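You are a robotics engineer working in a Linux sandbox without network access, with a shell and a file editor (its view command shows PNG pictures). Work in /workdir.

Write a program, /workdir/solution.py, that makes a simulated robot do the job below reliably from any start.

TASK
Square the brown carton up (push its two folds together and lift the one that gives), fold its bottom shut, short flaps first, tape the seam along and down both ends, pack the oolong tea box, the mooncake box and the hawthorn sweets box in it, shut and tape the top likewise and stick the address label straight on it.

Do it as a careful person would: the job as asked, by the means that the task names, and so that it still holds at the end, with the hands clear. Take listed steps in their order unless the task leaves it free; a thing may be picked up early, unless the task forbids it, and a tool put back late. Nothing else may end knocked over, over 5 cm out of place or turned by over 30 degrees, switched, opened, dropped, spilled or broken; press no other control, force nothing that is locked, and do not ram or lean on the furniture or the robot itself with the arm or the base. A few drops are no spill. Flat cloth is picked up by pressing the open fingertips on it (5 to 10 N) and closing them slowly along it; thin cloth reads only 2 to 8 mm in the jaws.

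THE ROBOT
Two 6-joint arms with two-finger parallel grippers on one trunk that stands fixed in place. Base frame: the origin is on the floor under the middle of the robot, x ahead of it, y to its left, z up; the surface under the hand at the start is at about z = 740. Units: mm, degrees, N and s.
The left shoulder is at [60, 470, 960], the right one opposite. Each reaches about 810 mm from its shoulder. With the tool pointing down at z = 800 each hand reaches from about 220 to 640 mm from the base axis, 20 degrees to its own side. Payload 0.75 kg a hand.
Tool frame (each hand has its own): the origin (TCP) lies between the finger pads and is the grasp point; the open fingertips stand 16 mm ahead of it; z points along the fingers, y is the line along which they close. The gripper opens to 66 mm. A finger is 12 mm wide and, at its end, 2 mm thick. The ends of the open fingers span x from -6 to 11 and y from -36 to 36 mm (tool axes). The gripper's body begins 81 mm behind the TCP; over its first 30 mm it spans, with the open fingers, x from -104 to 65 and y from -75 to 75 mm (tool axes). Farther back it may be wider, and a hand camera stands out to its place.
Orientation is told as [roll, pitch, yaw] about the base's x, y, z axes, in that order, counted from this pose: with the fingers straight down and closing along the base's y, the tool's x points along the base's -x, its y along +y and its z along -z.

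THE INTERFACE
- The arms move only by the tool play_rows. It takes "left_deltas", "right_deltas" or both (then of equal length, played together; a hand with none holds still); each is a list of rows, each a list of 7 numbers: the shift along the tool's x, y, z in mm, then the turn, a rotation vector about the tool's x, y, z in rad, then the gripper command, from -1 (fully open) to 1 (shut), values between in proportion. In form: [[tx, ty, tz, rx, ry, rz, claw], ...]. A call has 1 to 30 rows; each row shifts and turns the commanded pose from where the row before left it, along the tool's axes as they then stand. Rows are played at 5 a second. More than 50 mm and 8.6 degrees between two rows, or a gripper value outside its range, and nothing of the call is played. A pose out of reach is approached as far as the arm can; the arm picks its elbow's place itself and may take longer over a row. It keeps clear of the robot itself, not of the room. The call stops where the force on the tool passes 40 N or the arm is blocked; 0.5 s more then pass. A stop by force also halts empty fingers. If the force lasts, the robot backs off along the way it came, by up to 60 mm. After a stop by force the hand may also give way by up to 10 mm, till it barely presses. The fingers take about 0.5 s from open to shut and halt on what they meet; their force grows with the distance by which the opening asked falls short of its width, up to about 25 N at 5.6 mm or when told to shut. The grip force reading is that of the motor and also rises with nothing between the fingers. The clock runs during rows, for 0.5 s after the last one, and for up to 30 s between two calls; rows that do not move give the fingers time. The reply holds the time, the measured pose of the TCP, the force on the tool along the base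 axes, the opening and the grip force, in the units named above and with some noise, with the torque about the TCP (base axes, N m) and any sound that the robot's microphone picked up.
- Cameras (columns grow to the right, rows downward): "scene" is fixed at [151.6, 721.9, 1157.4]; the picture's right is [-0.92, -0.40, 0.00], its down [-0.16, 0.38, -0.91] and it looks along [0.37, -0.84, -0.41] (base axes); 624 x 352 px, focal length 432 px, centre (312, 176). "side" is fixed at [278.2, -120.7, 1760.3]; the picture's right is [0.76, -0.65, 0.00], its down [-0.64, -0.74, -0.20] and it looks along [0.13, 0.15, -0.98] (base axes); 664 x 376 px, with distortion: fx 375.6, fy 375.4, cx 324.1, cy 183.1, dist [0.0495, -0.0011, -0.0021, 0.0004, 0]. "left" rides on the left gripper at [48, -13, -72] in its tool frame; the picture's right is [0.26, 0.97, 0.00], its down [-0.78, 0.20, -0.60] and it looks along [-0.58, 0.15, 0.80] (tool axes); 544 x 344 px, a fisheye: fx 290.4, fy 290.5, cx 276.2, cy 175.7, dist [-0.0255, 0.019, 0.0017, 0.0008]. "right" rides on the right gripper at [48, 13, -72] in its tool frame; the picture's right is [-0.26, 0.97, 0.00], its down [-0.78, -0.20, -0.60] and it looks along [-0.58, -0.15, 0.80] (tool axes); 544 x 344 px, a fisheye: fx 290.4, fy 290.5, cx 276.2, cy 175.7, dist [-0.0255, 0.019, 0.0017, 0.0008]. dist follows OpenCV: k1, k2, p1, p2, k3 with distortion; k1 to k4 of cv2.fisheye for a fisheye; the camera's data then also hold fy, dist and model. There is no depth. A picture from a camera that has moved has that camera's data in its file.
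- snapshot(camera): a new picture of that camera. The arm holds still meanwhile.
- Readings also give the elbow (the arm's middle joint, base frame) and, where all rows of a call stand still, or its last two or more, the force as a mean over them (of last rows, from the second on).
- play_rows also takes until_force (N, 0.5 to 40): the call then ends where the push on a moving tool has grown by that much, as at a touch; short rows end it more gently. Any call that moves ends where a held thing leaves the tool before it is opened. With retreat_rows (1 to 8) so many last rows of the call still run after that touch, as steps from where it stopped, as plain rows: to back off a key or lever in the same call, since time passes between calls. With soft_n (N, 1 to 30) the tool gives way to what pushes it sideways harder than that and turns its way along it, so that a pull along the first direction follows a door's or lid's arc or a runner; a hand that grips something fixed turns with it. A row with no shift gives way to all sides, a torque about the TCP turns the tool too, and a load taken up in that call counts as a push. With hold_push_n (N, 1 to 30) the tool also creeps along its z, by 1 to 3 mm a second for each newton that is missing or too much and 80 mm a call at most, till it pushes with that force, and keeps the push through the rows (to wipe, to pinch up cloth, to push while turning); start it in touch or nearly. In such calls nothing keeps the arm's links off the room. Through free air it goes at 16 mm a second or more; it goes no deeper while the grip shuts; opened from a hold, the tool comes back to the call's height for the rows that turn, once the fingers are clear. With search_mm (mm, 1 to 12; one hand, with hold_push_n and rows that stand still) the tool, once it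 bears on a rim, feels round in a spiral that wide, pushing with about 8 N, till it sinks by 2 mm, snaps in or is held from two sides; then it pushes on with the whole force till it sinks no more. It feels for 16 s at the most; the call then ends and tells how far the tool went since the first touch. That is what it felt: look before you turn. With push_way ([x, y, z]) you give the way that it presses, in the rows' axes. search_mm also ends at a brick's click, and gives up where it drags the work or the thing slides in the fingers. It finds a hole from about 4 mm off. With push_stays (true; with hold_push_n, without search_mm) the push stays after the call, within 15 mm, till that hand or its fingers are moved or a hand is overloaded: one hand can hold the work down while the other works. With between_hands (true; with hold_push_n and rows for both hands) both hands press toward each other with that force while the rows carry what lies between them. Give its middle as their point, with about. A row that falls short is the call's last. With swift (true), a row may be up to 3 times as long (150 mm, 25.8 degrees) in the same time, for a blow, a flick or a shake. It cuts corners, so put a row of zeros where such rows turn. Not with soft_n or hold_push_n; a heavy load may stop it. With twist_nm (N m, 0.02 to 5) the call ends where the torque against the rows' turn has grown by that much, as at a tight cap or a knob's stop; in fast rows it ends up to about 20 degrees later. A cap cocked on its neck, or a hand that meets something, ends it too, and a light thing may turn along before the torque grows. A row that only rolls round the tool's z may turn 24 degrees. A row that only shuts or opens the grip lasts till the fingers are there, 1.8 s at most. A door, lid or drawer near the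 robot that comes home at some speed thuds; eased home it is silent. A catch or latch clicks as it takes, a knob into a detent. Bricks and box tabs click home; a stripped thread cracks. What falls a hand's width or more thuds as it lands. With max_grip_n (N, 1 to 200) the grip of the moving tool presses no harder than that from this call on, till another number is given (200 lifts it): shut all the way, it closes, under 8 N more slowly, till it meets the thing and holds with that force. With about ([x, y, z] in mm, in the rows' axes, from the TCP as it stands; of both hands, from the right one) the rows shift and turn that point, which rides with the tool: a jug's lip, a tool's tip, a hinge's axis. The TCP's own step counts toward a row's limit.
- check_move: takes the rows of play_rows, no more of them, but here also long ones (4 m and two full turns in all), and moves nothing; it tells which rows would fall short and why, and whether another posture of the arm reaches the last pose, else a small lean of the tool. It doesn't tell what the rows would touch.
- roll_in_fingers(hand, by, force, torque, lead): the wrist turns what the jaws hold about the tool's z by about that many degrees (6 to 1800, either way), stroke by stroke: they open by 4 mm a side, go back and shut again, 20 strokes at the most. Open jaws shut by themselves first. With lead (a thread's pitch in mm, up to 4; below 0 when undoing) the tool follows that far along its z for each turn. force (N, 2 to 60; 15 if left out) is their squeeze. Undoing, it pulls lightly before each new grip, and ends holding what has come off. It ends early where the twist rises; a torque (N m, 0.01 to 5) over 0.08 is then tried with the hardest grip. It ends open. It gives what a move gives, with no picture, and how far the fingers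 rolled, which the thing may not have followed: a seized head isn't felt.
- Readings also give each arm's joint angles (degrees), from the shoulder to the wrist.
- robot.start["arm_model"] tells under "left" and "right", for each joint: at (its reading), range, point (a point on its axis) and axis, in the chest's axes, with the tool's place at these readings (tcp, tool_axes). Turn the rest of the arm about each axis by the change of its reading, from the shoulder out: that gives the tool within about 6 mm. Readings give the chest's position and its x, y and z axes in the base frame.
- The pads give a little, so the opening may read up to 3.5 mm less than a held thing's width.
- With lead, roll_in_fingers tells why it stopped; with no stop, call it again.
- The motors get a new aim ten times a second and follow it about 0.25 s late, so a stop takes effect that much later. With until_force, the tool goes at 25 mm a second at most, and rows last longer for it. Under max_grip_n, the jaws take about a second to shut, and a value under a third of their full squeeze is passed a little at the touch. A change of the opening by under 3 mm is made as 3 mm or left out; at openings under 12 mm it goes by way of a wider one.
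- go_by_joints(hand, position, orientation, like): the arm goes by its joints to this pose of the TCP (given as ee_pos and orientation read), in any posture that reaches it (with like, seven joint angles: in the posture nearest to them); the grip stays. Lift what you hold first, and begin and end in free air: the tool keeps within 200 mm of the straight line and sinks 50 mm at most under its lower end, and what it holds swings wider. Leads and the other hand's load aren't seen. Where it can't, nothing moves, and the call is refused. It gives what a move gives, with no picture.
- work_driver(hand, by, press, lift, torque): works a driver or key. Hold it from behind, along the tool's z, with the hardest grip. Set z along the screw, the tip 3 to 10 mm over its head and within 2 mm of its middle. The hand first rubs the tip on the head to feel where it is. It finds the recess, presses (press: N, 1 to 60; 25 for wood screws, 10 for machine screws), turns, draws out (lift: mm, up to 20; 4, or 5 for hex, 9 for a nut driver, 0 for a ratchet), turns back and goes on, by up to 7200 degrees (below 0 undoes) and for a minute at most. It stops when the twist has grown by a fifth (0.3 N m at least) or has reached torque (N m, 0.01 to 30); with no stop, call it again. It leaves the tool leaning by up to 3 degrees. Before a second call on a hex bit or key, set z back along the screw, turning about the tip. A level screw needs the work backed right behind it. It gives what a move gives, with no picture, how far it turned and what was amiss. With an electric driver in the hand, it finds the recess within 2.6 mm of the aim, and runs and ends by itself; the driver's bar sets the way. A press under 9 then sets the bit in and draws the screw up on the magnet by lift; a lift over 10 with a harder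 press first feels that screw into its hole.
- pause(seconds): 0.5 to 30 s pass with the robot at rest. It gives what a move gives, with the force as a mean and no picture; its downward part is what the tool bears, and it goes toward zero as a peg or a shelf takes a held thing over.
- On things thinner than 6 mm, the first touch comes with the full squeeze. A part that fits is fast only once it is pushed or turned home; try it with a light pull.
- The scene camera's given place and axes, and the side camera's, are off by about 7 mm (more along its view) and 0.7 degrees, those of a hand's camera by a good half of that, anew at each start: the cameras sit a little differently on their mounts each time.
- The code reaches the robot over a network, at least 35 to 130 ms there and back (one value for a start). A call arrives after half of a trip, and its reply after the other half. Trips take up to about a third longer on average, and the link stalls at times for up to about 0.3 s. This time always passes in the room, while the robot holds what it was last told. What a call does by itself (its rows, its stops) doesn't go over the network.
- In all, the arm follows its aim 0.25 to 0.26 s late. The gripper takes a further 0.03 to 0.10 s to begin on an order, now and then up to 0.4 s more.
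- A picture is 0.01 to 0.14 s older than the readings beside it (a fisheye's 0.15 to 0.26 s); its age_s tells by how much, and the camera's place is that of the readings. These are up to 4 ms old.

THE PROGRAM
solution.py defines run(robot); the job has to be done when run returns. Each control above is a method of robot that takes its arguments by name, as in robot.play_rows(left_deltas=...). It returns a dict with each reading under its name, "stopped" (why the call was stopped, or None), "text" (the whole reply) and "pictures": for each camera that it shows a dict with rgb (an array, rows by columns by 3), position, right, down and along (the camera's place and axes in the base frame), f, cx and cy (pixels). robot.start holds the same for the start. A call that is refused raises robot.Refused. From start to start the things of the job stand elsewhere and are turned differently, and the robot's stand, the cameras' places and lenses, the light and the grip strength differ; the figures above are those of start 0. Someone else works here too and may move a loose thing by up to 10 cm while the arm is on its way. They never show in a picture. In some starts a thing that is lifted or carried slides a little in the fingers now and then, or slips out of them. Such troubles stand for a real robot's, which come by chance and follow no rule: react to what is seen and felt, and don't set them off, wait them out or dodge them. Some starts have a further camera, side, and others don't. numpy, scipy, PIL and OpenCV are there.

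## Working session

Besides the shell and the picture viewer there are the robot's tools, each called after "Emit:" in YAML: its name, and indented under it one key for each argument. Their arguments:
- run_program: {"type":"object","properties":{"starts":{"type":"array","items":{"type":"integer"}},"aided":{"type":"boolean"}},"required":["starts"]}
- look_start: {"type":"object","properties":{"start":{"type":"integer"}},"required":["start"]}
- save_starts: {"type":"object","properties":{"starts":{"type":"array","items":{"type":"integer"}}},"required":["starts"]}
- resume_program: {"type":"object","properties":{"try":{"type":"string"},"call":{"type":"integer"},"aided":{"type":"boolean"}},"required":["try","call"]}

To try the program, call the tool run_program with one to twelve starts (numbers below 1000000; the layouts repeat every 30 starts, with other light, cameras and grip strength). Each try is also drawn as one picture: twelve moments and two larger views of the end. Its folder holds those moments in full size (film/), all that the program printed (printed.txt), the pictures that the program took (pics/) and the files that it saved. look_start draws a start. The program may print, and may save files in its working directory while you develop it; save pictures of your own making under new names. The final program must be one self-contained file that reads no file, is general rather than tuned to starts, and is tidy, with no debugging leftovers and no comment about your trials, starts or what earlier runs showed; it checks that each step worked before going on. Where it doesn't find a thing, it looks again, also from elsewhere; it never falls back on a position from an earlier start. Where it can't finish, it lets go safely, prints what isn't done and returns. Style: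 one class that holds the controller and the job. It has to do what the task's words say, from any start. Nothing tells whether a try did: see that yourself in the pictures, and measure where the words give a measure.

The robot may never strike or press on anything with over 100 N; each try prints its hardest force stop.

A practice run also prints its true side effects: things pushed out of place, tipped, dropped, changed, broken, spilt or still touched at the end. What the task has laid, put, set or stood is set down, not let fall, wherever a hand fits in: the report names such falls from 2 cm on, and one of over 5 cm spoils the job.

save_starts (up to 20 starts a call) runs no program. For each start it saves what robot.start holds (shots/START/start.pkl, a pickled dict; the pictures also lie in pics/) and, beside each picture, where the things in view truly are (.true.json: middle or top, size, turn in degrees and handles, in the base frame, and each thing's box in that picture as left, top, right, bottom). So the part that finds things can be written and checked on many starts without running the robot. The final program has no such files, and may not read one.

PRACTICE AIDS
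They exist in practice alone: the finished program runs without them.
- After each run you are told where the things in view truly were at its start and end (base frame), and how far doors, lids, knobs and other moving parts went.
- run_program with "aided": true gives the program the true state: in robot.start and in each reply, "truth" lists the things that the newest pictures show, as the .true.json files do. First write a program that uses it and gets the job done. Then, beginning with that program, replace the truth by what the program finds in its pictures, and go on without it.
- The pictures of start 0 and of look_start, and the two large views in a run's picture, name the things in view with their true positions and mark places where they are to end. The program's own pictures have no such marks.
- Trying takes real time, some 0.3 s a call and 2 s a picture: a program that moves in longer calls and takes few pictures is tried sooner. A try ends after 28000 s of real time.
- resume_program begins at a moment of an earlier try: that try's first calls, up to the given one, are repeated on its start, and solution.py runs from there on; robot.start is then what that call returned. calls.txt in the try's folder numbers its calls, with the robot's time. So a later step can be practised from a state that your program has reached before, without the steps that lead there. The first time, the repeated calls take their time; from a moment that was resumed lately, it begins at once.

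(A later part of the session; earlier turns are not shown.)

View /tmp/c.png

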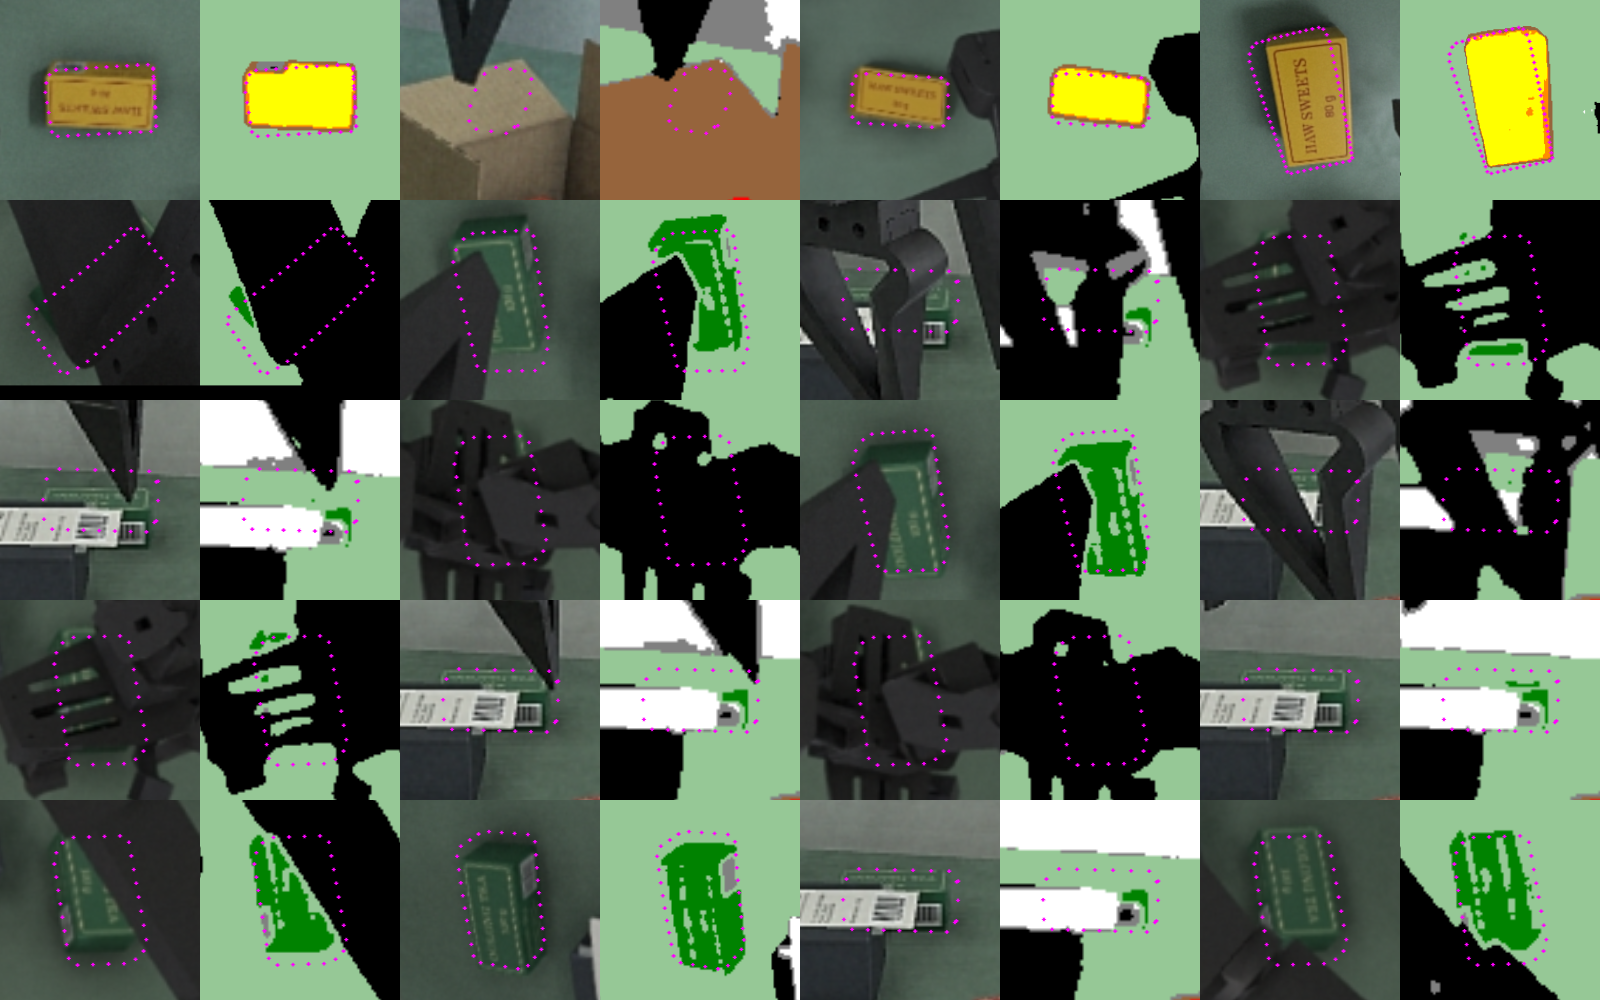

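```bash
cd /workdir; ls; ls dev dev/src; wc -l dev/src/*; ls runs | tail -8
```

```text
dev
pics
runs
shots
solution.py
start0
v
dev:
__pycache__
build.py
cal.py
camerr.py
design.py
dry.py
dry2.py
dry3.py
ed.py
errfit.py
geo.py
job.py
lay.py
lay2.py
lib.py
mont.py
p.sh
pnp.py
pre.py
reach.py
s.sh
src
st
st2
t.py
viz.py
wrap.py

dev/src:
00_base.py
10_vision.py
20_things.py
30_core.py
40_table.py
50_carton.py
60_tape.py
70_pack.py
80_label.py
90_job.py
  192 dev/src/00_base.py
  224 dev/src/10_vision.py
   93 dev/src/20_things.py
  312 dev/src/30_core.py
  266 dev/src/40_table.py
  283 dev/src/50_carton.py
  198 dev/src/60_tape.py
   69 dev/src/70_pack.py
   66 dev/src/80_label.py
   72 dev/src/90_job.py
 1775 total
084_start0
084_start4
085_start0
086_start0
087_start0
088_start1
088_start16
088_start4
```

```bash
cd /workdir; cat dev/src/00_base.py dev/src/10_vision.py
```

```text
"""Makes up a brown carton, packs three boxes in it, tapes it shut and labels it.

Lengths are in mm, angles in degrees, forces in N. Places are in the base frame. The pose of a
thing on the table is (x, y, heading). The pose of a hand is the TCP and a matrix whose columns
are the tool's axes.
"""
import itertools
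import re
from functools import partial

import cv2
import numpy as np
from scipy.ndimage import distance_transform_edt, gaussian_filter1d, map_coordinates
from scipy.optimize import least_squares
from scipy.spatial.transform import Rotation


# ---------------------------------------------------------------------------------- geometry

def vec(*values):
    return np.array(values, float)


AHEAD, LEFTWARD, UP = np.eye(3)
TABLE = 740.0


def norm(v):
    return np.linalg.norm(v, axis=-1)


def unit(v):
    return v / norm(v)


def cos(angle):
    return np.cos(np.radians(angle))


def sin(angle):
    return np.sin(np.radians(angle))


def wrap(angle, period=360):
    return (angle + period / 2) % period - period / 2


def heading(angle):
    return vec(cos(angle), sin(angle), 0)


def bearing(v):
    return np.degrees(np.arctan2(v[1], v[0]))


def turn(axis, angle=1.0):
    """The rotation by angle times the length of axis."""
    return cv2.Rodrigues(np.radians(angle) * np.asarray(axis, float))[0]


def turn_of(matrix):
    """The rotation vector of a matrix."""
    return np.degrees(Rotation.from_matrix(matrix).as_rotvec())


def frame(along, closing):
    """Tool axes with the fingers pointing one way and closing as nearly as can be another."""
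    z = unit(along)
    y = unit(closing - z * (z @ closing))
    return np.column_stack([np.cross(y, z), y, z])


def placed(points, pose):
    """Points of a thing, given in its own axes from the table top, in the base frame."""
    return points @ turn(UP, pose[2]).T + (pose[0], pose[1], TABLE)


def aim(place=None, axes=None, claw=None, push=None):
    """A waypoint of a hand. What is left out stays as it was; push is the force to exert."""
    given = {'place': place, 'axes': axes, 'claw': claw, 'push': push}
    return {key: value for key, value in given.items() if value is not None}


def tip_aim(place, axes, claw=None, push=None, corner=0):
    """A waypoint given by the fingertips: by their middle, or by a corner along the tool's x."""
    return aim(place - axes @ vec(6 * corner, 0, 16), axes, claw, push)


def opening(width):
    return 1 - width / 33


# -------------------------------------------------------------------------------------- arms
# The six joints of either arm are counted in the left arm's sense.

HANDS = LEFT, RIGHT = 'left', 'right'
SIDE = {LEFT: 1, RIGHT: -1}
SHOULDER = {LEFT: vec(60, 470, 960), RIGHT: vec(60, -470, 960)}
JOINT_SENSE = {LEFT: np.ones(6), RIGHT: vec(-1, 1, 1, -1, 1, -1)}
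UPPER_ARM, FOREARM, HAND_LENGTH, ELBOW_SET = 305.94, 300.0, 200.0, 11.31
JOINT_LOW, JOINT_HIGH = vec(-175, -104, 2, -175, -105, -175), vec(175, 70, 178, 175, 126, 175)
JOINT_STIFFNESS = vec(2.3, 4.6, 4.5, 1.5, 2.5, 1.0)  # N m per degree
JOINT_FRICTION = vec(.18, .85, .42, .2, .25, .28)  # degrees by which a joint trails its command
TOOL_DOWN = np.diag([-1.0, 1.0, -1.0])
OPEN, SHUT = -1.0, 1.0
NO_PUSH = np.zeros(3)


def links(hand, q):
    """The elbow, the wrist, and the frames of the waist, the forearm, the wrist and the tool."""
    waist = turn(UP, -q[0])
    elbow = SHOULDER[hand] + UPPER_ARM * waist @ vec(sin(q[1] + ELBOW_SET), 0, cos(q[1] + ELBOW_SET))
    forearm = waist @ turn(LEFTWARD, q[1] + q[2] - 90) @ turn(AHEAD, -q[3])
    flange = forearm @ turn(LEFTWARD, q[4]) @ turn(AHEAD, -q[5])
    return elbow, elbow + FOREARM * forearm[:, 0], waist, forearm, flange[:, ::-1] * (-1, 1, 1)


def forward(hand, q):
    _, wrist, _, _, axes = links(hand, q)
    return wrist + HAND_LENGTH * axes[:, 2], axes


def inverse(hand, place, axes, near=None):
    """Joint angles for a pose: nearest to near, or else with the wrist bent down.

    A pose that is too far away gives the outstretched arm, which is outside the joints' range.
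    """
    wrist = place - HAND_LENGTH * axes[:, 2] - SHOULDER[hand]
    span = norm(wrist)
    lift = np.degrees(np.arctan2(wrist[2], norm(wrist[:2])) + np.arccos(np.clip(
        (UPPER_ARM ** 2 + span ** 2 - FOREARM ** 2) / (2 * UPPER_ARM * span), -1, 1)))
    bend = np.degrees(np.arccos(np.clip(
        (span ** 2 - UPPER_ARM ** 2 - FOREARM ** 2) / (2 * UPPER_ARM * FOREARM), -1, 1)))
    forearm = turn(UP, bearing(wrist)) @ turn(LEFTWARD, bend - lift)
    m = forearm.T @ (axes * (-1, 1, 1))[:, ::-1]
    q = vec(-bearing(wrist), 90 - lift - ELBOW_SET, bend + ELBOW_SET, -bearing((-m[2, 0], m[1, 0])),
            np.degrees(np.arccos(np.clip(m[0, 0], -1, 1))), -bearing((m[0, 2], m[0, 1])))
    if near is None:
        return q
    flipped = q * (1, 1, 1, 1, -1, 1) + (0, 0, 0, 180, 0, 180)
    return near + min(wrap(q - near), wrap(flipped - near), key=lambda step: np.abs(step).sum())


def joint_margin(q):
    """How far a posture is from the joints' limits and from the outstretched arm."""
    return min((q - JOINT_LOW).min(), (JOINT_HIGH - q).min(), q[2] - ELBOW_SET - 12)


def jacobian(hand, q, point):
    """The shift of a point of the tool frame (m per radian) by each joint, one row a joint."""
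    elbow, wrist, waist, forearm, axes = links(hand, q)
    pivots = np.array([SHOULDER[hand], SHOULDER[hand], elbow, wrist, wrist, wrist])
    ways = np.array([-UP, waist[:, 1], waist[:, 1], -forearm[:, 0], forearm[:, 1], -axes[:, 2]])
    return np.cross(ways, wrist + axes @ (point + (0, 0, HAND_LENGTH)) - pivots) / 1000


def reaches(hand, waypoint, margin=4):
    """Whether a waypoint lies within the joints' range, away from the straight wrist."""
    q = inverse(hand, waypoint['place'], waypoint['axes'])
    return joint_margin(q) > margin and q[4] > 8


def facing(angle, tilt, roll=0):
    """Tool axes with the fingers tilted from straight down toward a heading, the camera behind them.

    With roll the wrist also leans to the left of that heading.
    """
    return turn(UP, angle) @ turn(AHEAD, -roll) @ turn(LEFTWARD, -tilt) @ TOOL_DOWN


def sag(hand, q):
    """The degrees by which the arm's own weight bends its joints."""
    elbow, wrist = links(hand, q)[:2]
    outward = heading(-q[0])
    return vec(0, (elbow + 2 * wrist - 3 * SHOULDER[hand]) @ outward / 920, (wrist - elbow) @ outward / 750, 0, 0, 0)


def camera_mount(hand):
    """The place and the axes (right, down, along) of a hand's camera in the tool frame."""
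    axes = turn(UP, -15 * SIDE[hand]) @ turn(LEFTWARD, -36.5) @ turn(UP, 90)
    return vec(48, -13 * SIDE[hand], -72), axes


def viewing(hand, eye, target, downward):
    """The waypoint that has the hand's camera at eye, with the target above the fingers."""
    offset, mount = camera_mount(hand)
    along = unit(target - eye)
    right = unit(np.cross(downward, along))
    axes = np.column_stack([right, np.cross(along, right), along]) @ turn(AHEAD, -12) @ mount.T
    return aim(eye - axes @ offset, axes)


# ------------------------------------------------------------------------------------ vision
# A shape is an array of quadrilaterals, each wound anticlockwise as seen from outside.

TABLE_TOP, CARD, TAPE, YELLOW, RED, GREEN, GREY, DARK, WHITE, UNSEEN = range(10)
# Logarithms of red and blue over green, relative to the table top, of the first seven colours.
TINTS = np.array([(0, 0), (.38, -.2), (.57, -.47), (.42, -.8), (1, 0), (-.3, -.15), (.16, .11)])
CARTON_COLOURS = (CARD, TAPE)
NEARBY = (10, 5, 3)  # pixels by which an edge is looked for, round by round
CELL = 4.0
PLAN = np.stack(np.meshgrid(np.arange(120, 900, CELL), np.arange(-640, 680, CELL), indexing='ij'), -1)
BLOCK_FACES = np.array([(0, 1, 3, 2), (4, 6, 7, 5), (0, 4, 5, 1), (2, 3, 7, 6), (0, 2, 6, 4), (1, 5, 7, 3)])


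def corners(*spans):
    return np.array(list(itertools.product(*spans)), float)


def block(xs, ys, zs):
    return corners(xs, ys, zs)[BLOCK_FACES]


def disc(centre, radius, side=1):
    """A level disc that faces up (side 1) or down (side -1)."""
    rim = centre + radius * np.array([heading(side * 15 * i) for i in range(25)])
    return np.array([(centre, *rim[i:i + 3]) for i in range(0, 24, 2)])


def project(view, points):
    """The pixels at which a view shows points."""
    local = (points - view['eye']) @ view['axes']
    radius = norm(local[..., :2]) + 1e-9
    k = view.get('dist')
    if view.get('model') == 'fisheye':
        slant = np.minimum(np.arctan2(radius, local[..., 2]), 1.5)
        flat = local[..., :2] * (slant * np.polyval([*k[::-1], 1], slant ** 2) / radius)[..., None]
    else:
        flat = local[..., :2] / np.maximum(local[..., 2], radius / 2)[..., None]
        if k is not None:
            x, y, r2 = flat[..., 0], flat[..., 1], norm(flat) ** 2
            gain = np.polyval([k[4], k[1], k[0], 1], r2)
            flat = np.stack([x * gain + 2 * k[2] * x * y + k[3] * (r2 + 2 * x * x),
                             y * gain + 2 * k[3] * x * y + k[2] * (r2 + 2 * y * y)], -1)
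    return flat * (view['f'], view.get('fy', view['f'])) + (view['cx'], view['cy'])


def lookup(image, pixels, outside, order=0):
    return map_coordinates(image, np.moveaxis(pixels[..., ::-1], -1, 0), order=order, cval=outside)


def plan_at(height):
    return np.dstack([PLAN, np.full(PLAN.shape[:2], TABLE + height)])


def cells(points):
    """The (column, row) places of points on the plan."""
    return ((points[..., :2] - PLAN[0, 0]) / CELL)[..., ::-1]


def sort_colours(view, usual):
    """Names the colour of each pixel, with the table top as the reference.

    usual is the table's tint and brightness in the camera's last picture, or None. Returns
    them for this picture.
    """
    logs = np.log(cv2.GaussianBlur(view['rgb'].astype(np.float32), (0, 0), 1) + 4)
    tones = np.dstack([logs[..., 0] - logs[..., 1], logs[..., 2] - logs[..., 1], logs[..., 1]])
    pixels = project(view, plan_at(0)[42:112, 40:280])
    seen = np.column_stack([lookup(tones[..., i], pixels, np.nan).ravel() for i in range(3)])
    seen = seen[np.isfinite(seen[:, 0])]
    if usual is None:
        seen = seen[seen[:, 2] > np.percentile(seen[:, 2], 80) - .6]
        usual = np.median(seen[seen[:, 0] < np.percentile(seen[:, 0], 30)], 0)
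    for _ in range(5):
        alike = (norm(seen[:, :2] - usual[:2]) < .08) & (np.abs(seen[:, 2] - usual[2]) < .5)
        if alike.sum() > 150:
            usual = np.median(seen[alike], 0)
    tones -= usual
    colour = norm(tones[:, :, None, :2] - TINTS).argmin(2).astype(np.uint8)
    colour[(colour == GREY) & (tones[..., 2] > .1)] = WHITE
    colour[((colour == GREY) & (tones[..., 2] < -.35)) | (logs.max(2) < usual[2] - 1.3)] = DARK
    view['colour'] = colour
    view['light'] = ((view['rgb'] + 4.0) / np.exp(usual[2] + vec(usual[0], 0, usual[1]))).astype(np.float32)
    return usual


def screens(colours):
    """The colours of what may hide a thing of these colours: the robot, and the carton."""
    return (DARK, UNSEEN) if CARD in colours else (DARK, UNSEEN, CARD)


def share(views, height, colours):
    """For each cell of the plan at a height, the share of the views that show these colours."""
    plane = plan_at(height)
    seen = np.array([lookup(view['colour'], project(view, plane), UNSEEN) for view in views])
    hits = np.isin(seen, colours)
    return (hits.sum(0) / ((hits | ~np.isin(seen, screens(colours))).sum(0) + .3)).astype(np.float32)


def footprint(shape, margin=0):
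    """The cells of the plan that lie under a shape or within a margin of it."""
    mask = np.zeros(PLAN.shape[:2], np.uint8)
    for quad in cells(shape):
        cv2.fillPoly(mask, [np.int32(quad * 16)], 1, shift=4)
    return room(mask > 0) <= margin


def room(taken):
    """For each cell of the plan, the distance to the nearest one that is taken."""
    return CELL * distance_transform_edt(~taken)


def stencil(shape, angle, radius):
    """The cells that a shape covers when turned by angle, in a square of so many cells a side."""
    mask = np.zeros((2 * radius + 1,) * 2, np.uint8)
    for quad in shape @ turn(UP, angle).T:
        cv2.fillPoly(mask, [np.int32((quad[:, 1::-1] / CELL + radius) * 16)], 1, shift=4)
    return mask


def search(parts, angles, allowed=True):
    """The pose at which (shape, plan of shares) parts match best, and its score up to 1."""
    radius = int(max(norm(shape[..., :2]).max() for shape, _ in parts) / CELL) + 6
    best = None, -np.inf
    for angle in angles:
        score = 0
        for shape, shares in parts:
            inside = stencil(shape, angle, radius)
            around = cv2.dilate(inside, np.ones((9, 9), np.uint8)) - inside
            kernel = inside / inside.sum() - .5 * around / around.sum()
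            score = score + cv2.filter2D(shares, -1, kernel, borderType=cv2.BORDER_CONSTANT) / len(parts)
        score = np.where(allowed, score, -1)
        cell = np.unravel_index(score.argmax(), score.shape)
        if score[cell] > best[1]:
            best = vec(*PLAN[cell], angle), score[cell]
    return best


def search_near(views, shape, pose, colours):
    """The pose near a given one at which the views show the corners of a shape in its colours."""
    points = np.unique(shape.reshape(-1, 3).round(-1), axis=0) * (.9, .9, .95)
    shifts = corners(np.arange(-140, 141, 14), np.arange(-140, 141, 14), (0,))
    best = None, -np.inf
    for angle in pose[2] + np.arange(-48, 49, 12):
        spots = placed(points, (*pose[:2], angle)) + shifts[:, None]
        seen = np.concatenate([lookup(view['colour'], project(view, spots), DARK) for view in views], 1)
        score = np.isin(seen, colours).sum(1) + (seen == DARK).sum(1) / 2
        if score.max() > best[1]:
            best = vec(*pose[:2] + shifts[score.argmax(), :2], angle, *pose[3:]), score.max()
    return best[0]


def outline(view, shape):
    """Points on the outline of a shape in a view: (first corner, second corner, part of the way
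    between them), their pixels, and the outward normals there."""
    normals = np.cross(shape[:, 2] - shape[:, 0], shape[:, 3] - shape[:, 1])
    faces = np.flatnonzero((normals * (view['eye'] - shape[:, 0])).sum(1) > 0)
    first = 4 * faces[:, None] + (0, 1, 2, 3)
    second = np.roll(first, -1, 1)
    points = shape.reshape(-1, 3)
    steps = np.linspace(0, 1, 6, endpoint=False)[:, None]
    rims = project(view, points[first][:, :, None] * (1 - steps) + points[second][:, :, None] * steps)
    covered = np.zeros([2 * size for size in view['colour'].shape], np.uint8)
    for rim in rims:
        cv2.fillPoly(covered, [np.int32(rim.reshape(-1, 2) * 32)], 1, shift=4)
    first, second = first.ravel(), second.ravel()
    counts = np.round(norm(project(view, points[first]) - project(view, points[second])) / 6).astype(int)
    part = np.concatenate([(np.arange(count) + .5) / max(count, 1) for count in (0, *counts)])[:, None]
    first, second = np.repeat(first, counts), np.repeat(second, counts)
    pixels, further = (project(view, points[first] * (1 - t) + points[second] * t) for t in (part, part + 1e-3))
    normals = (further - pixels)[:, ::-1] * (-1, 1) / (norm(further - pixels)[:, None] + 1e-12)
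    free = np.all([lookup(covered, 2 * (pixels + normals * out), 1) == 0 for out in (1, 4)], 0)
    return (first[free], second[free], part[free]), pixels[free], normals[free]


def match_outline(view, shape, colours, reach):
    """Looks up to reach pixels across the outline of a shape for the edge of these colours.

    Returns the outline points that found one, the edge's pixels, the normals, and the number
    of outline points that nothing hides.
    """
    points, pixels, normals = outline(view, shape)
    steps = np.arange(-reach - 5, reach + 5.1, .5)
    across = pixels[:, None] + normals[:, None] * steps[:, None]
    seen = lookup(view['colour'], across, DARK)
    inside = np.isin(seen, colours)
    if WHITE in colours:
        weights, beyond = np.full(3, .1), ~inside
    else:
        weights = np.exp(np.insert(TINTS[colours[0]], 1, 0))
        weights, beyond = unit(weights - weights.mean()), ~inside & (seen != DARK)
    contrast = lookup(view['light'] @ np.float32(weights), across, 0, order=1)
    fall = -gaussian_filter1d(contrast, 2, axis=1, order=1)
    fall *= np.roll(inside, 5, 1) & np.roll(beyond, -5, 1) & np.roll(beyond, -8, 1) & (np.abs(steps) <= reach)
    best = (fall * np.exp(-(steps / reach) ** 2)).argmax(1)
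    rows = np.arange(len(best))
    found = fall[rows, best] > .006
    middle = len(steps) // 2
    shown = found | ~np.isin(seen[:, [middle - 6, middle + 6]], screens(colours)).any(1)
    return [part[found] for part in points], across[rows, best][found], normals[found], shown.sum()


def fit(shape_of, guess, spread, views, colours, reaches=(20, 10, 5, 3)):
    """Fits the values of a shape so that its outline follows the edges of its colours.

    Returns the values and the share of the visible outline that agrees with them.
    """
    guess = np.asarray(guess, float)

    def misses(values):
        points = shape_of(values).reshape(-1, 3)
        return np.concatenate([
            ((project(view, points[first] * (1 - part) + points[second] * part) - pixels) * normals).sum(1)
            for view, ((first, second, part), pixels, normals, _) in zip(views, matches)])

    scaled = np.zeros(len(guess))
    for reach in reaches:
        shape = shape_of(guess + scaled * spread)
        matches = [match_outline(view, shape, colours, reach) for view in views]
        scaled = least_squares(lambda s: np.r_[misses(guess + s * spread), s], scaled, loss='cauchy',
                               f_scale=max(1, reach / 4), max_nfev=8, xtol=1e-4, ftol=1e-4).x
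    values = guess + scaled * spread
    return values, (np.abs(misses(values)) < 1.5).sum() / (sum(match[3] for match in matches) + 5)
```

```bash
cd /workdir; cat dev/src/20_things.py dev/src/30_core.py
```

```text
# ------------------------------------------------------------------------------------ things

# The flat carton, about its middle. The fold that gives is at +x, the bottom flaps are at -y.
FLAT = np.concatenate([block((-170, -30), (-47, 47), (0, 8)), block((-166.5, -33.5), (-117, 117), (4, 8)),
                       block((-30, 170), (-51, 51), (0, 12)), block((-26.5, 166.5), (-121, 121), (9, 12)),
                       block((-166.5, 26.5), (-121, 121), (0, 3))])
FLAT_RIM = np.concatenate([corners(np.linspace(-170, 170, 15), (-121, 121), (0,)),
                           corners((-170, 170), np.linspace(-121, 121, 11), (0,))])
FINGER_LANE = block((-215, 260), (-45, 45), (0, 1))
SQUARING_ROOM = np.concatenate([FLAT_RIM, corners((-205, -190), (-30, 0, 30), (0,)),
                                corners((200, 230, 260, 290), (-70, 0, 70), (0,))])
LONG_HINGE, SHORT_HINGE = 51, 47  # from the middle of the walls
ON_FLAPS, ON_BOTTOM = LONG_HINGE + 70, LONG_HINGE + 3  # heights of that middle over the table
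PIVOT = 24  # from that middle toward the open end
STRAIGHT, FOLDED = (0, 0, 0, 0), (90, 90, 90, 90)
BOXES = {'mooncake box': (RED, (110, 56, 36)), 'hawthorn sweets box': (YELLOW, (85, 45, 32)),
         'oolong tea box': (GREEN, (105, 54, 40))}
# Where each box goes: along the carton, and how far above its floor. The last lies on the other two.
PACKED_AT = {'oolong tea box': (30, 0), 'mooncake box': (-30, 0), 'hawthorn sweets box': (0, 40)}
FLOOR = 6
# The tape gun's x runs from the handle toward the roller; lying, its z is up.
GUN_MIDDLE = vec(0, 0, 29)
GUN_HANDLE = block((-153, -27), (-29, -9), (-17, 17))
GUN_HUB = np.concatenate([disc(vec(35.5, 8, 25 * side), 37, side) for side in (1, -1)])
GUN_ROLL = disc(vec(35.5, 8, 24), 55)
GUN_RED = np.concatenate([GUN_HANDLE, GUN_HUB])
GUN_BULK = np.concatenate([GUN_HANDLE, GUN_ROLL, block((80, 154), (-63, -5), (-29, 29))]) + GUN_MIDDLE
GUN_ROLLER, ROLLER_RADIUS = vec(141.5, -50.5, 0), 10
GUN_HOLD, GUN_PIVOT, HANDLE_WIDTH = vec(-50, -19, -7), vec(-46, -19, -13), 23
GUN_DROOP = 46  # by which it is let swing down in the fingers
# The label's x runs from its free end into the feeder.
LABEL = block((-57, 57), (-38, 38), (74.5, 75))
FEEDER = block((-34, 84), (-60, 60), (0, 75))


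def box_shape(size):
    return block((-size[0] / 2, size[0] / 2), (-size[1] / 2, size[1] / 2), (0, size[2]))


def carton_shape(upper, lower, corner=90):
    """The opened carton about its middle, with its long walls along x and its flaps at both ends of z.

    upper and lower are the flaps' inward angles at the walls toward -y, +x, +y and -x.
    """
    slant = 70 * heading(corner)
    posts = [-100 * AHEAD - slant, 100 * AHEAD - slant, 100 * AHEAD + slant, -100 * AHEAD + slant]
    parts = []
    for i, post in enumerate(posts):
        side = posts[(i + 1) % 4] - post
        hinge = SHORT_HINGE if i % 2 else LONG_HINGE
        panels = [block((0, 3), (0, norm(side)), (-hinge, hinge))]
        for end, angle in (1, upper[i]), (-1, lower[i]):
            flap = block((0, 3), (3.5, norm(side) - 3.5), sorted((0, 70 * end)))
            panels.append(flap @ turn(LEFTWARD, angle * end) + UP * hinge * end)
        parts.append(np.concatenate(panels) @ [np.cross(unit(side), UP), unit(side), UP] + post)
    return np.concatenate(parts)


def lying_carton(corner, far=STRAIGHT):
    """The carton on a long wall, about that wall's middle, with open flaps toward -y."""
    return (carton_shape(STRAIGHT, far, corner) + 70 * heading(corner)) @ turn(AHEAD, 90).T + 3 * UP


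def standing_carton(level, upper):
    """The carton on end, with its middle at the level ON_FLAPS or ON_BOTTOM."""
    return carton_shape(upper, STRAIGHT if level == ON_FLAPS else FOLDED) + UP * level


def pivot_height(rolled):
    """The height of the point by which the carton is squeezed, when rolled so far off its open flaps."""
    return 103 * sin(rolled) + max((ON_FLAPS - PIVOT) * cos(rolled), -(ON_BOTTOM + PIVOT) * cos(rolled))


def rolled_carton(rolled):
    """The carton with its bottom shut, about that point."""
    return (carton_shape(FOLDED, STRAIGHT) + UP * PIVOT) @ turn(LEFTWARD, -rolled).T + UP * pivot_height(rolled)


def gun_axes(lean):
    """The axes of the gun on its roller, travelling along x with its handle leaning that way."""
    return turn(LEFTWARD, lean) @ np.column_stack([-UP, -AHEAD, LEFTWARD])


def hand_points(width):
    """Points on the surface of a hand in the tool frame, with its fingers so far open."""
    fingers = [corners((-6 - .34 * back, 6 + .34 * back), vec(-1, 1) * (width / 2 + 2 + .32 * back), (16 - back,))
               for back in (0, 16, 36, 56, 76)]
    return np.concatenate([*fingers, corners((-22, 22), (-75, -38, 0, 38, 75), (-81, -112)),
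                           corners((45, 65), (-30, 0, 30), (-82, -103)),
                           corners((-65, -92, -120), (-30, 30), (-110, -150)),
                           corners((-35, 35), (-35, 35), (-150, -195, -235))])


# ----------------------------------------------------------------------------------- the job

FINGERTIPS = vec(0, 0, 16)
FAST, BRISK, SLOW, CREEP = 200, 120, 70, 40  # mm/s
# Pairs of waypoints for looking: at the carton, at each hand's side of the table, and from elsewhere.
REST, OVERVIEW, *ELSEWHERE = (
    {hand: viewing(hand, vec(x, y * SIDE[hand], z), vec(at_x, at_y * SIDE[hand], at_z), UP) for hand in HANDS}
    for x, y, z, at_x, at_y, at_z in [(300, 320, 1110, 390, 0, 820), (290, 320, 1140, 440, 310, 740),
                                      (460, 240, 1150, 420, 60, 780), (260, 170, 1150, 420, 120, 780),
                                      (420, 460, 1150, 440, 250, 760)])
HOVER = 110
BOX_GRIP, GUN_WEIGHT, TOP_PRESS, END_PRESS, SQUEEZE = 10, 5, 10, 13, 14
TAPE_DROP, HOLD_AT = 66, 58
PACKING_TILT, PACKING_ROLL = 4, 9
SHELF_FRONT, SHELF_HEIGHT = 192, 95
PARKING = {LEFT: vec(420, 300), RIGHT: vec(380, -330)}
SQUARING_POSE = vec(420, 45, -90)
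STANDING_POSE = vec(370, 70, 80)
WORK_POSE = vec(352, 45, 46)
ROLLING_POSE = vec(393, -8, 11)
PACKING_POSE = {LEFT: vec(370, 50, 60), RIGHT: vec(365, -35, 55)}
LABEL_ASIDE = -12
ROLLING_POSTURE = vec(68, 5, 140, 45, -27, -30)
LABEL_POSTURE = vec(-40, 20, 120, -45, -55, 115)
# Where the hand cameras look at the flat carton from (y to the hand's own side), and their roll.
SURVEY = {LEFT: [(350, 450, 1090, 120), (470, 480, 1000, 30), (300, 230, 1040, 30),
                 (260, 290, 1060, -50), (540, 240, 1060, -80), (350, 420, 1050, -130)],
          RIGHT: [(300, 470, 1090, 80), (530, 320, 970, 60), (270, 220, 1110, 70),
                  (300, 130, 1050, -90), (510, 90, 1080, -90), (320, 440, 1100, -110)]}


class Packer:
    """The controller of both arms, and the job."""

    def __init__(self, robot):
        self.robot = robot
        self.reading = robot.start
        self.fixed_cameras = [name for name in robot.start['pictures'] if name not in HANDS]
        self.table_tone = {}
        self.mount_error = {name: np.zeros(6) for name in robot.start['pictures']}
        self.joint_error = {hand: np.zeros(6) for hand in HANDS}
        self.goal = {hand: aim(claw=OPEN) for hand in HANDS}
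        self.command, self.slack, self.trim = {}, {}, {}
        self.contact = {hand: FINGERTIPS for hand in HANDS}
        self.adrift = set()
        self.table_top = self.furniture = self.gun_home = None
        self.things, self.packed, self.taped = {}, {}, set()
        self.level = self.gun_grip = self.held_box = self.stop_reason = None
        self.attempt = self.rips = self.bad_strips = 0
        for hand in HANDS:
            self.stay(hand)

    # ------------------------------------------------------------------------------- moving

    def read_joints(self, hand):
        axes = Rotation.from_euler('xyz', self.reading[hand + '_orientation'], degrees=True).as_matrix()
        near = np.delete(self.reading[hand + '_joint angles'], 2) * JOINT_SENSE[hand]
        return inverse(hand, vec(*self.reading[hand + '_ee_pos']), axes @ TOOL_DOWN, near)

    def joints(self, hand):
        return self.read_joints(hand) + self.joint_error[hand]

    def pose(self, hand):
        return forward(hand, self.joints(hand))

    def lag(self, hand):
        """How far the hand is from where it was sent."""
        return self.pose(hand)[0] - self.goal[hand]['place']

    def width(self, hand):
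        return self.reading[hand + '_width']

    def stay(self, hand):
        """Takes the place where the hand has come to rest as its goal."""
        self.goal[hand] = {**self.goal[hand], **aim(*self.pose(hand), push=NO_PUSH), 'q': self.joints(hand)}
        self.command[hand] = forward(hand, self.read_joints(hand))
        self.slack[hand], self.trim[hand] = np.zeros(6), np.zeros(6)
        self.adrift.add(hand)

    def row_to(self, hand, goal):
        """The row that leads to a goal, allowing for the joints' errors, friction and softness."""
        q = goal['q']
        self.slack[hand] = np.clip(self.slack[hand] + 3 * (q - self.goal[hand]['q']), -JOINT_FRICTION, JOINT_FRICTION)
        torque = jacobian(hand, q, self.contact[hand]) @ goal['push']
        if hand == LEFT and self.gun_grip is not None:
            torque += jacobian(hand, q, self.gun_grip[0]) @ UP * GUN_WEIGHT
        bend = torque / JOINT_STIFFNESS - sag(hand, q)
        place, axes = forward(hand, q - self.joint_error[hand] + self.slack[hand] + self.trim[hand] + bend)
        old_place, old_axes = self.command[hand]
        step = np.r_[(place - old_place) @ old_axes, turn_of(old_axes.T @ axes)]
        step /= max(1, norm(step[:3]) / 49, norm(step[3:]) / 8.4)
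        self.goal[hand], self.command[hand] = goal, (old_place + old_axes @ step[:3], old_axes @ turn(step[3:]))
        return [*step[:3].tolist(), *np.radians(step[3:]).tolist(), float(goal['claw'])]

    def move(self, paths, speed=BRISK, rest=0, **options):
        """Plays {hand: waypoints} in straight lines, then rest still rows. False if it was stopped."""
        goals = {hand: [self.goal[hand]] for hand in paths}
        for waypoints in zip(*paths.values()):
            legs = {hand: (goals[hand][-1], {**goals[hand][-1], **point}) for hand, point in zip(paths, waypoints)}
            count = int(np.ceil(max(max(norm(b['place'] - a['place']) * 5 / min(speed, 170),
                                        norm(turn_of(b['axes'] @ a['axes'].T)) / min(7, speed / 16),
                                        norm(b['push'] - a['push']) / 3, 1) for a, b in legs.values())))
            for hand, (a, b) in legs.items():
                swing = turn_of(b['axes'] @ a['axes'].T)
                for part in np.arange(1, count + 1) / count:
                    place, push = (a[key] + part * (b[key] - a[key]) for key in ('place', 'push'))
                    axes = turn(swing, part) @ a['axes']
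                    q = inverse(hand, place, axes, goals[hand][-1]['q'])
                    if joint_margin(q) < 0:
                        raise RuntimeError(f'the {hand} hand does not reach {place.round()}')
                    goals[hand].append({**aim(place, axes, b['claw'], push), 'q': q})
        goals = {hand: path[1:] + path[-1:] * rest for hand, path in goals.items()}
        for first in range(0, len(next(iter(goals.values()))), 30):
            rows = {hand + '_deltas': [self.row_to(hand, goal) for goal in path[first:first + 30]]
                    for hand, path in goals.items()}
            self.reading = self.robot.play_rows(**rows, **options)
            self.rips += len(re.findall(r'\brip\b', self.reading['text']))
            if self.reading['stopped']:
                self.take_stop(paths)
                return False
            if 'out of reach' in self.reading['text']:
                self.adrift.update(paths)
        return True

    def take_stop(self, moving):
        """A stop leaves both hands where they are. One that was only holding something down presses again."""
        reason = self.reading['stopped']
        holding = {hand: [goal] for hand, goal in self.goal.items()
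                   if hand not in moving and hand + ' hand' not in reason and goal['push'].any()}
        for hand in HANDS:
            self.stay(hand)
        if holding:
            self.move(holding, CREEP)
        self.stop_reason = reason

    def go(self, paths, speed=BRISK, rest=0, **options):
        """As move, on a way where nothing ought to stop the hands."""
        if not self.move(paths, speed, rest, **options):
            raise RuntimeError(f'the arm was stopped ({self.stop_reason})')

    def shifted(self, hand, shift, **changes):
        return aim(self.goal[hand]['place'] + shift, **changes)

    def settle(self, *hands, within=1.2):
        """Trims the commands till hands in free air are at their goals."""
        for _ in range(3):
            off = [hand for hand in hands if norm(self.lag(hand)) > within]
            if not off:
                return
            for hand in off:
                error = np.clip(self.goal[hand]['q'] - self.joints(hand), -1.5, 1.5)
                self.trim[hand] = self.trim[hand] + error
                self.slack[hand] = np.where(np.abs(error) > .07, np.sign(error) * JOINT_FRICTION, self.slack[hand])
            self.go({hand: [aim()] for hand in off}, rest=1)

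    def bear(self, pushes, depth=25):
        """Creeps hands on till they exert these forces: {hand: force}. False if they sink past a depth."""
        def sunk(since):
            return max((self.pose(hand)[0] - since[hand]) @ unit(push) for hand, push in pushes.items())

        start = {hand: self.pose(hand)[0] for hand in pushes}
        while sunk(start) < depth:
            before = {hand: self.pose(hand)[0] for hand in pushes}
            self.move({hand: [self.shifted(hand, unit(push) * (self.lag(hand) @ unit(push)), push=push)]
                       for hand, push in pushes.items()}, CREEP, rest=1)
            if sunk(before) < .7:
                return True
        return False

    def by_joints(self, hand, q):
        """Lets the robot take a hand to a posture, which also makes its command known exactly."""
        read = q - self.joint_error[hand]
        place, axes = forward(hand, read)
        angles = Rotation.from_matrix(axes @ TOOL_DOWN).as_euler('xyz', degrees=True)
        self.reading = self.robot.go_by_joints(hand=hand, position=place.tolist(), orientation=angles.tolist(),
                                               like=np.insert(read * JOINT_SENSE[hand], 2, 0).tolist())
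        if self.reading['stopped']:
            self.take_stop((hand,))
            raise RuntimeError(f'the arm was stopped ({self.stop_reason})')
        self.stay(hand)
        self.goal[hand].update(aim(*forward(hand, q)), q=q)
        self.command[hand] = place, axes
        self.adrift.discard(hand)

    def travel(self, targets, rest=0):
        """Swings hands by their joints from one pose in free air to another: {hand: waypoint}."""
        ends = {}
        for hand, target in targets.items():
            ends[hand] = inverse(hand, target['place'], target['axes'])
            if self.goal[hand]['q'][4] < 0:
                self.by_joints(hand, ends[hand])
            elif hand in self.adrift or norm(self.lag(hand)) > 15:
                self.by_joints(hand, self.goal[hand]['q'])
            self.trim[hand] = np.zeros(6)
        for count in itertools.count(1):
            paths = {hand: [forward(hand, q) for q in np.linspace(self.goal[hand]['q'], end, count + 1)]
                     for hand, end in ends.items()}
            if all(norm(b[0] - a[0]) < 34 and np.trace(a[1].T @ b[1]) > 1 + 2 * cos(7)
                   for path in paths.values() for a, b in zip(path, path[1:])):
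                break
        self.go({hand: [{**targets[hand], **aim(*pose)} for pose in path[1:]] for hand, path in paths.items()},
                FAST, rest)

    def retire(self, *hands):
        """Takes hands from free air to their resting places, where they look at the carton."""
        self.travel({hand: {**REST[hand], 'claw': OPEN, 'push': NO_PUSH} for hand in hands}, rest=2)

    def wait(self, seconds):
        self.reading = self.robot.pause(seconds=seconds)

    # ------------------------------------------------------------------------------- seeing

    def look(self, *cameras):
        """New views from these cameras."""
        views = []
        for name in cameras:
            view = dict(self.robot.snapshot(camera=name)['pictures'][name], camera=name)
            view['told'] = vec(*view['position']), np.column_stack([view['right'], view['down'], view['along']])
            if name in HANDS:
                view['q'] = self.read_joints(name)
                place, axes = forward(name, view['q'])
                view['told'] = (view['told'][0] - place) @ axes, axes.T @ view['told'][1]
            self.place_camera(view)
            self.table_tone[name] = sort_colours(view, self.table_tone.get(name))
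            views.append(view)
        return views

    def place_camera(self, view):
        """Puts a view's camera where the calibration says that it truly is."""
        name = view['camera']
        error = self.mount_error[name]
        view['eye'], view['axes'] = view['told'][0] + error[3:], turn(error[:3]) @ view['told'][1]
        if name in HANDS:
            place, axes = forward(name, view['q'] + self.joint_error[name])
            view['eye'], view['axes'] = place + axes @ view['eye'], axes @ view['axes']

    def find_flat(self, views):
        """The flat carton. The slots between its upper flaps tell its ends apart."""
        pose, score = search([(FLAT, share(views, 8, CARTON_COLOURS))], range(0, 180, 4))
        if score < .5:
            return None
        pose, _ = fit(lambda v: placed(FLAT, v), pose, (20, 20, 8), views, CARTON_COLOURS)
        darkness = []
        for end in (-1, 1):
            strip = placed(corners(np.arange(10, 51, 2) * end, np.r_[-110:-60:5, 65:115:5], (9,)), pose)
            dips = []
            for view in views:
                pixels = project(view, strip)
                light = lookup(view['light'][..., 0], pixels, np.nan, order=1).reshape(21, 2, -1).mean(2)
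                card = np.isin(lookup(view['colour'], pixels, DARK), CARTON_COLOURS).reshape(21, 2, -1).mean((0, 2))
                dips += list((1 - light.min(0) / np.median(light, 0))[card > .75])
            darkness.append(np.nanmean([0, *dips]))
        if darkness[1] > darkness[0]:
            pose[2] += 180
        pose, support = fit(lambda v: placed(FLAT, v), pose, (20, 20, 8), views, CARTON_COLOURS, (5, 3))
        return (FLAT, vec(*pose[:2], wrap(pose[2] + 90) - 90)) if support > .2 else None

    def look_from(self, post, hands=HANDS):
        """Takes hands from free air to a post, open, and returns views from them and the fixed cameras."""
        self.travel({hand: {**post[hand], 'claw': OPEN, 'push': NO_PUSH} for hand in hands}, rest=2)
        return self.look(*hands, *self.fixed_cameras)

    def insist(self, finder, name, hands=HANDS):
        """What a finder makes of new views. If it finds nothing, the hands look from elsewhere."""
        for post in [REST, OVERVIEW][::1 if name == 'carton' else -1] + ELSEWHERE:
            found = finder(self.look_from(post, hands))
            if found is not None:
                return found
        raise RuntimeError(f'the {name} is not to be seen')

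    def calibrate(self):
        """Finds the errors of the joints and the cameras from views of the flat carton.

        Returns the views.
        """
        for _ in range(3):
            _, rough = self.insist(self.find_flat, 'carton')
            target = vec(np.clip(rough[0], 370, 480), np.clip(rough[1], 30, 170), TABLE)
            views = []
            for stations in zip(*SURVEY.values()):
                targets = {}
                for hand, (x, y, z, roll) in zip(SURVEY, stations):
                    eye = vec(x, y * SIDE[hand], z)
                    targets[hand] = viewing(hand, eye, target, turn(unit(target - eye), roll * SIDE[hand]) @ AHEAD)
                self.travel(targets, rest=2)
                views += self.look(*HANDS)
            views += self.look_from(OVERVIEW) + self.look_from(REST)
            if self.adjust(views, rough):
                return views
        raise RuntimeError('the cameras do not agree with one another')

    def adjust(self, views, rough):
        """Fits the errors to views of the flat carton. True if they explain them."""
        names = list(self.mount_error)
        before = dict(self.joint_error)
        spreads = [vec(20, 20, 5), vec(1.2, .5, .5, 3, .8, 2), vec(1.2, .5, .5, 3, .8, 2)]
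        spreads += [vec(.5, .5, .5, 3, 3, 3) * (1 if name in HANDS else 2) for name in names]

        def shape_of(values):
            errors = values[3:].reshape(-1, 6)
            self.joint_error, self.mount_error = dict(zip(HANDS, errors)), dict(zip(names, errors[2:]))
            for view in views:
                self.place_camera(view)
            return placed(FLAT, values[:3])

        spread = np.concatenate(spreads)
        _, support = fit(shape_of, np.r_[rough, 0 * spread[3:]], spread, views, CARTON_COLOURS, (40, 24, 12, 6, 3, 3))
        for hand in HANDS:
            q = self.goal[hand]['q'] + self.joint_error[hand] - before[hand]
            self.goal[hand] = {**self.goal[hand], **aim(*forward(hand, q)), 'q': q}
        return support > .7
```

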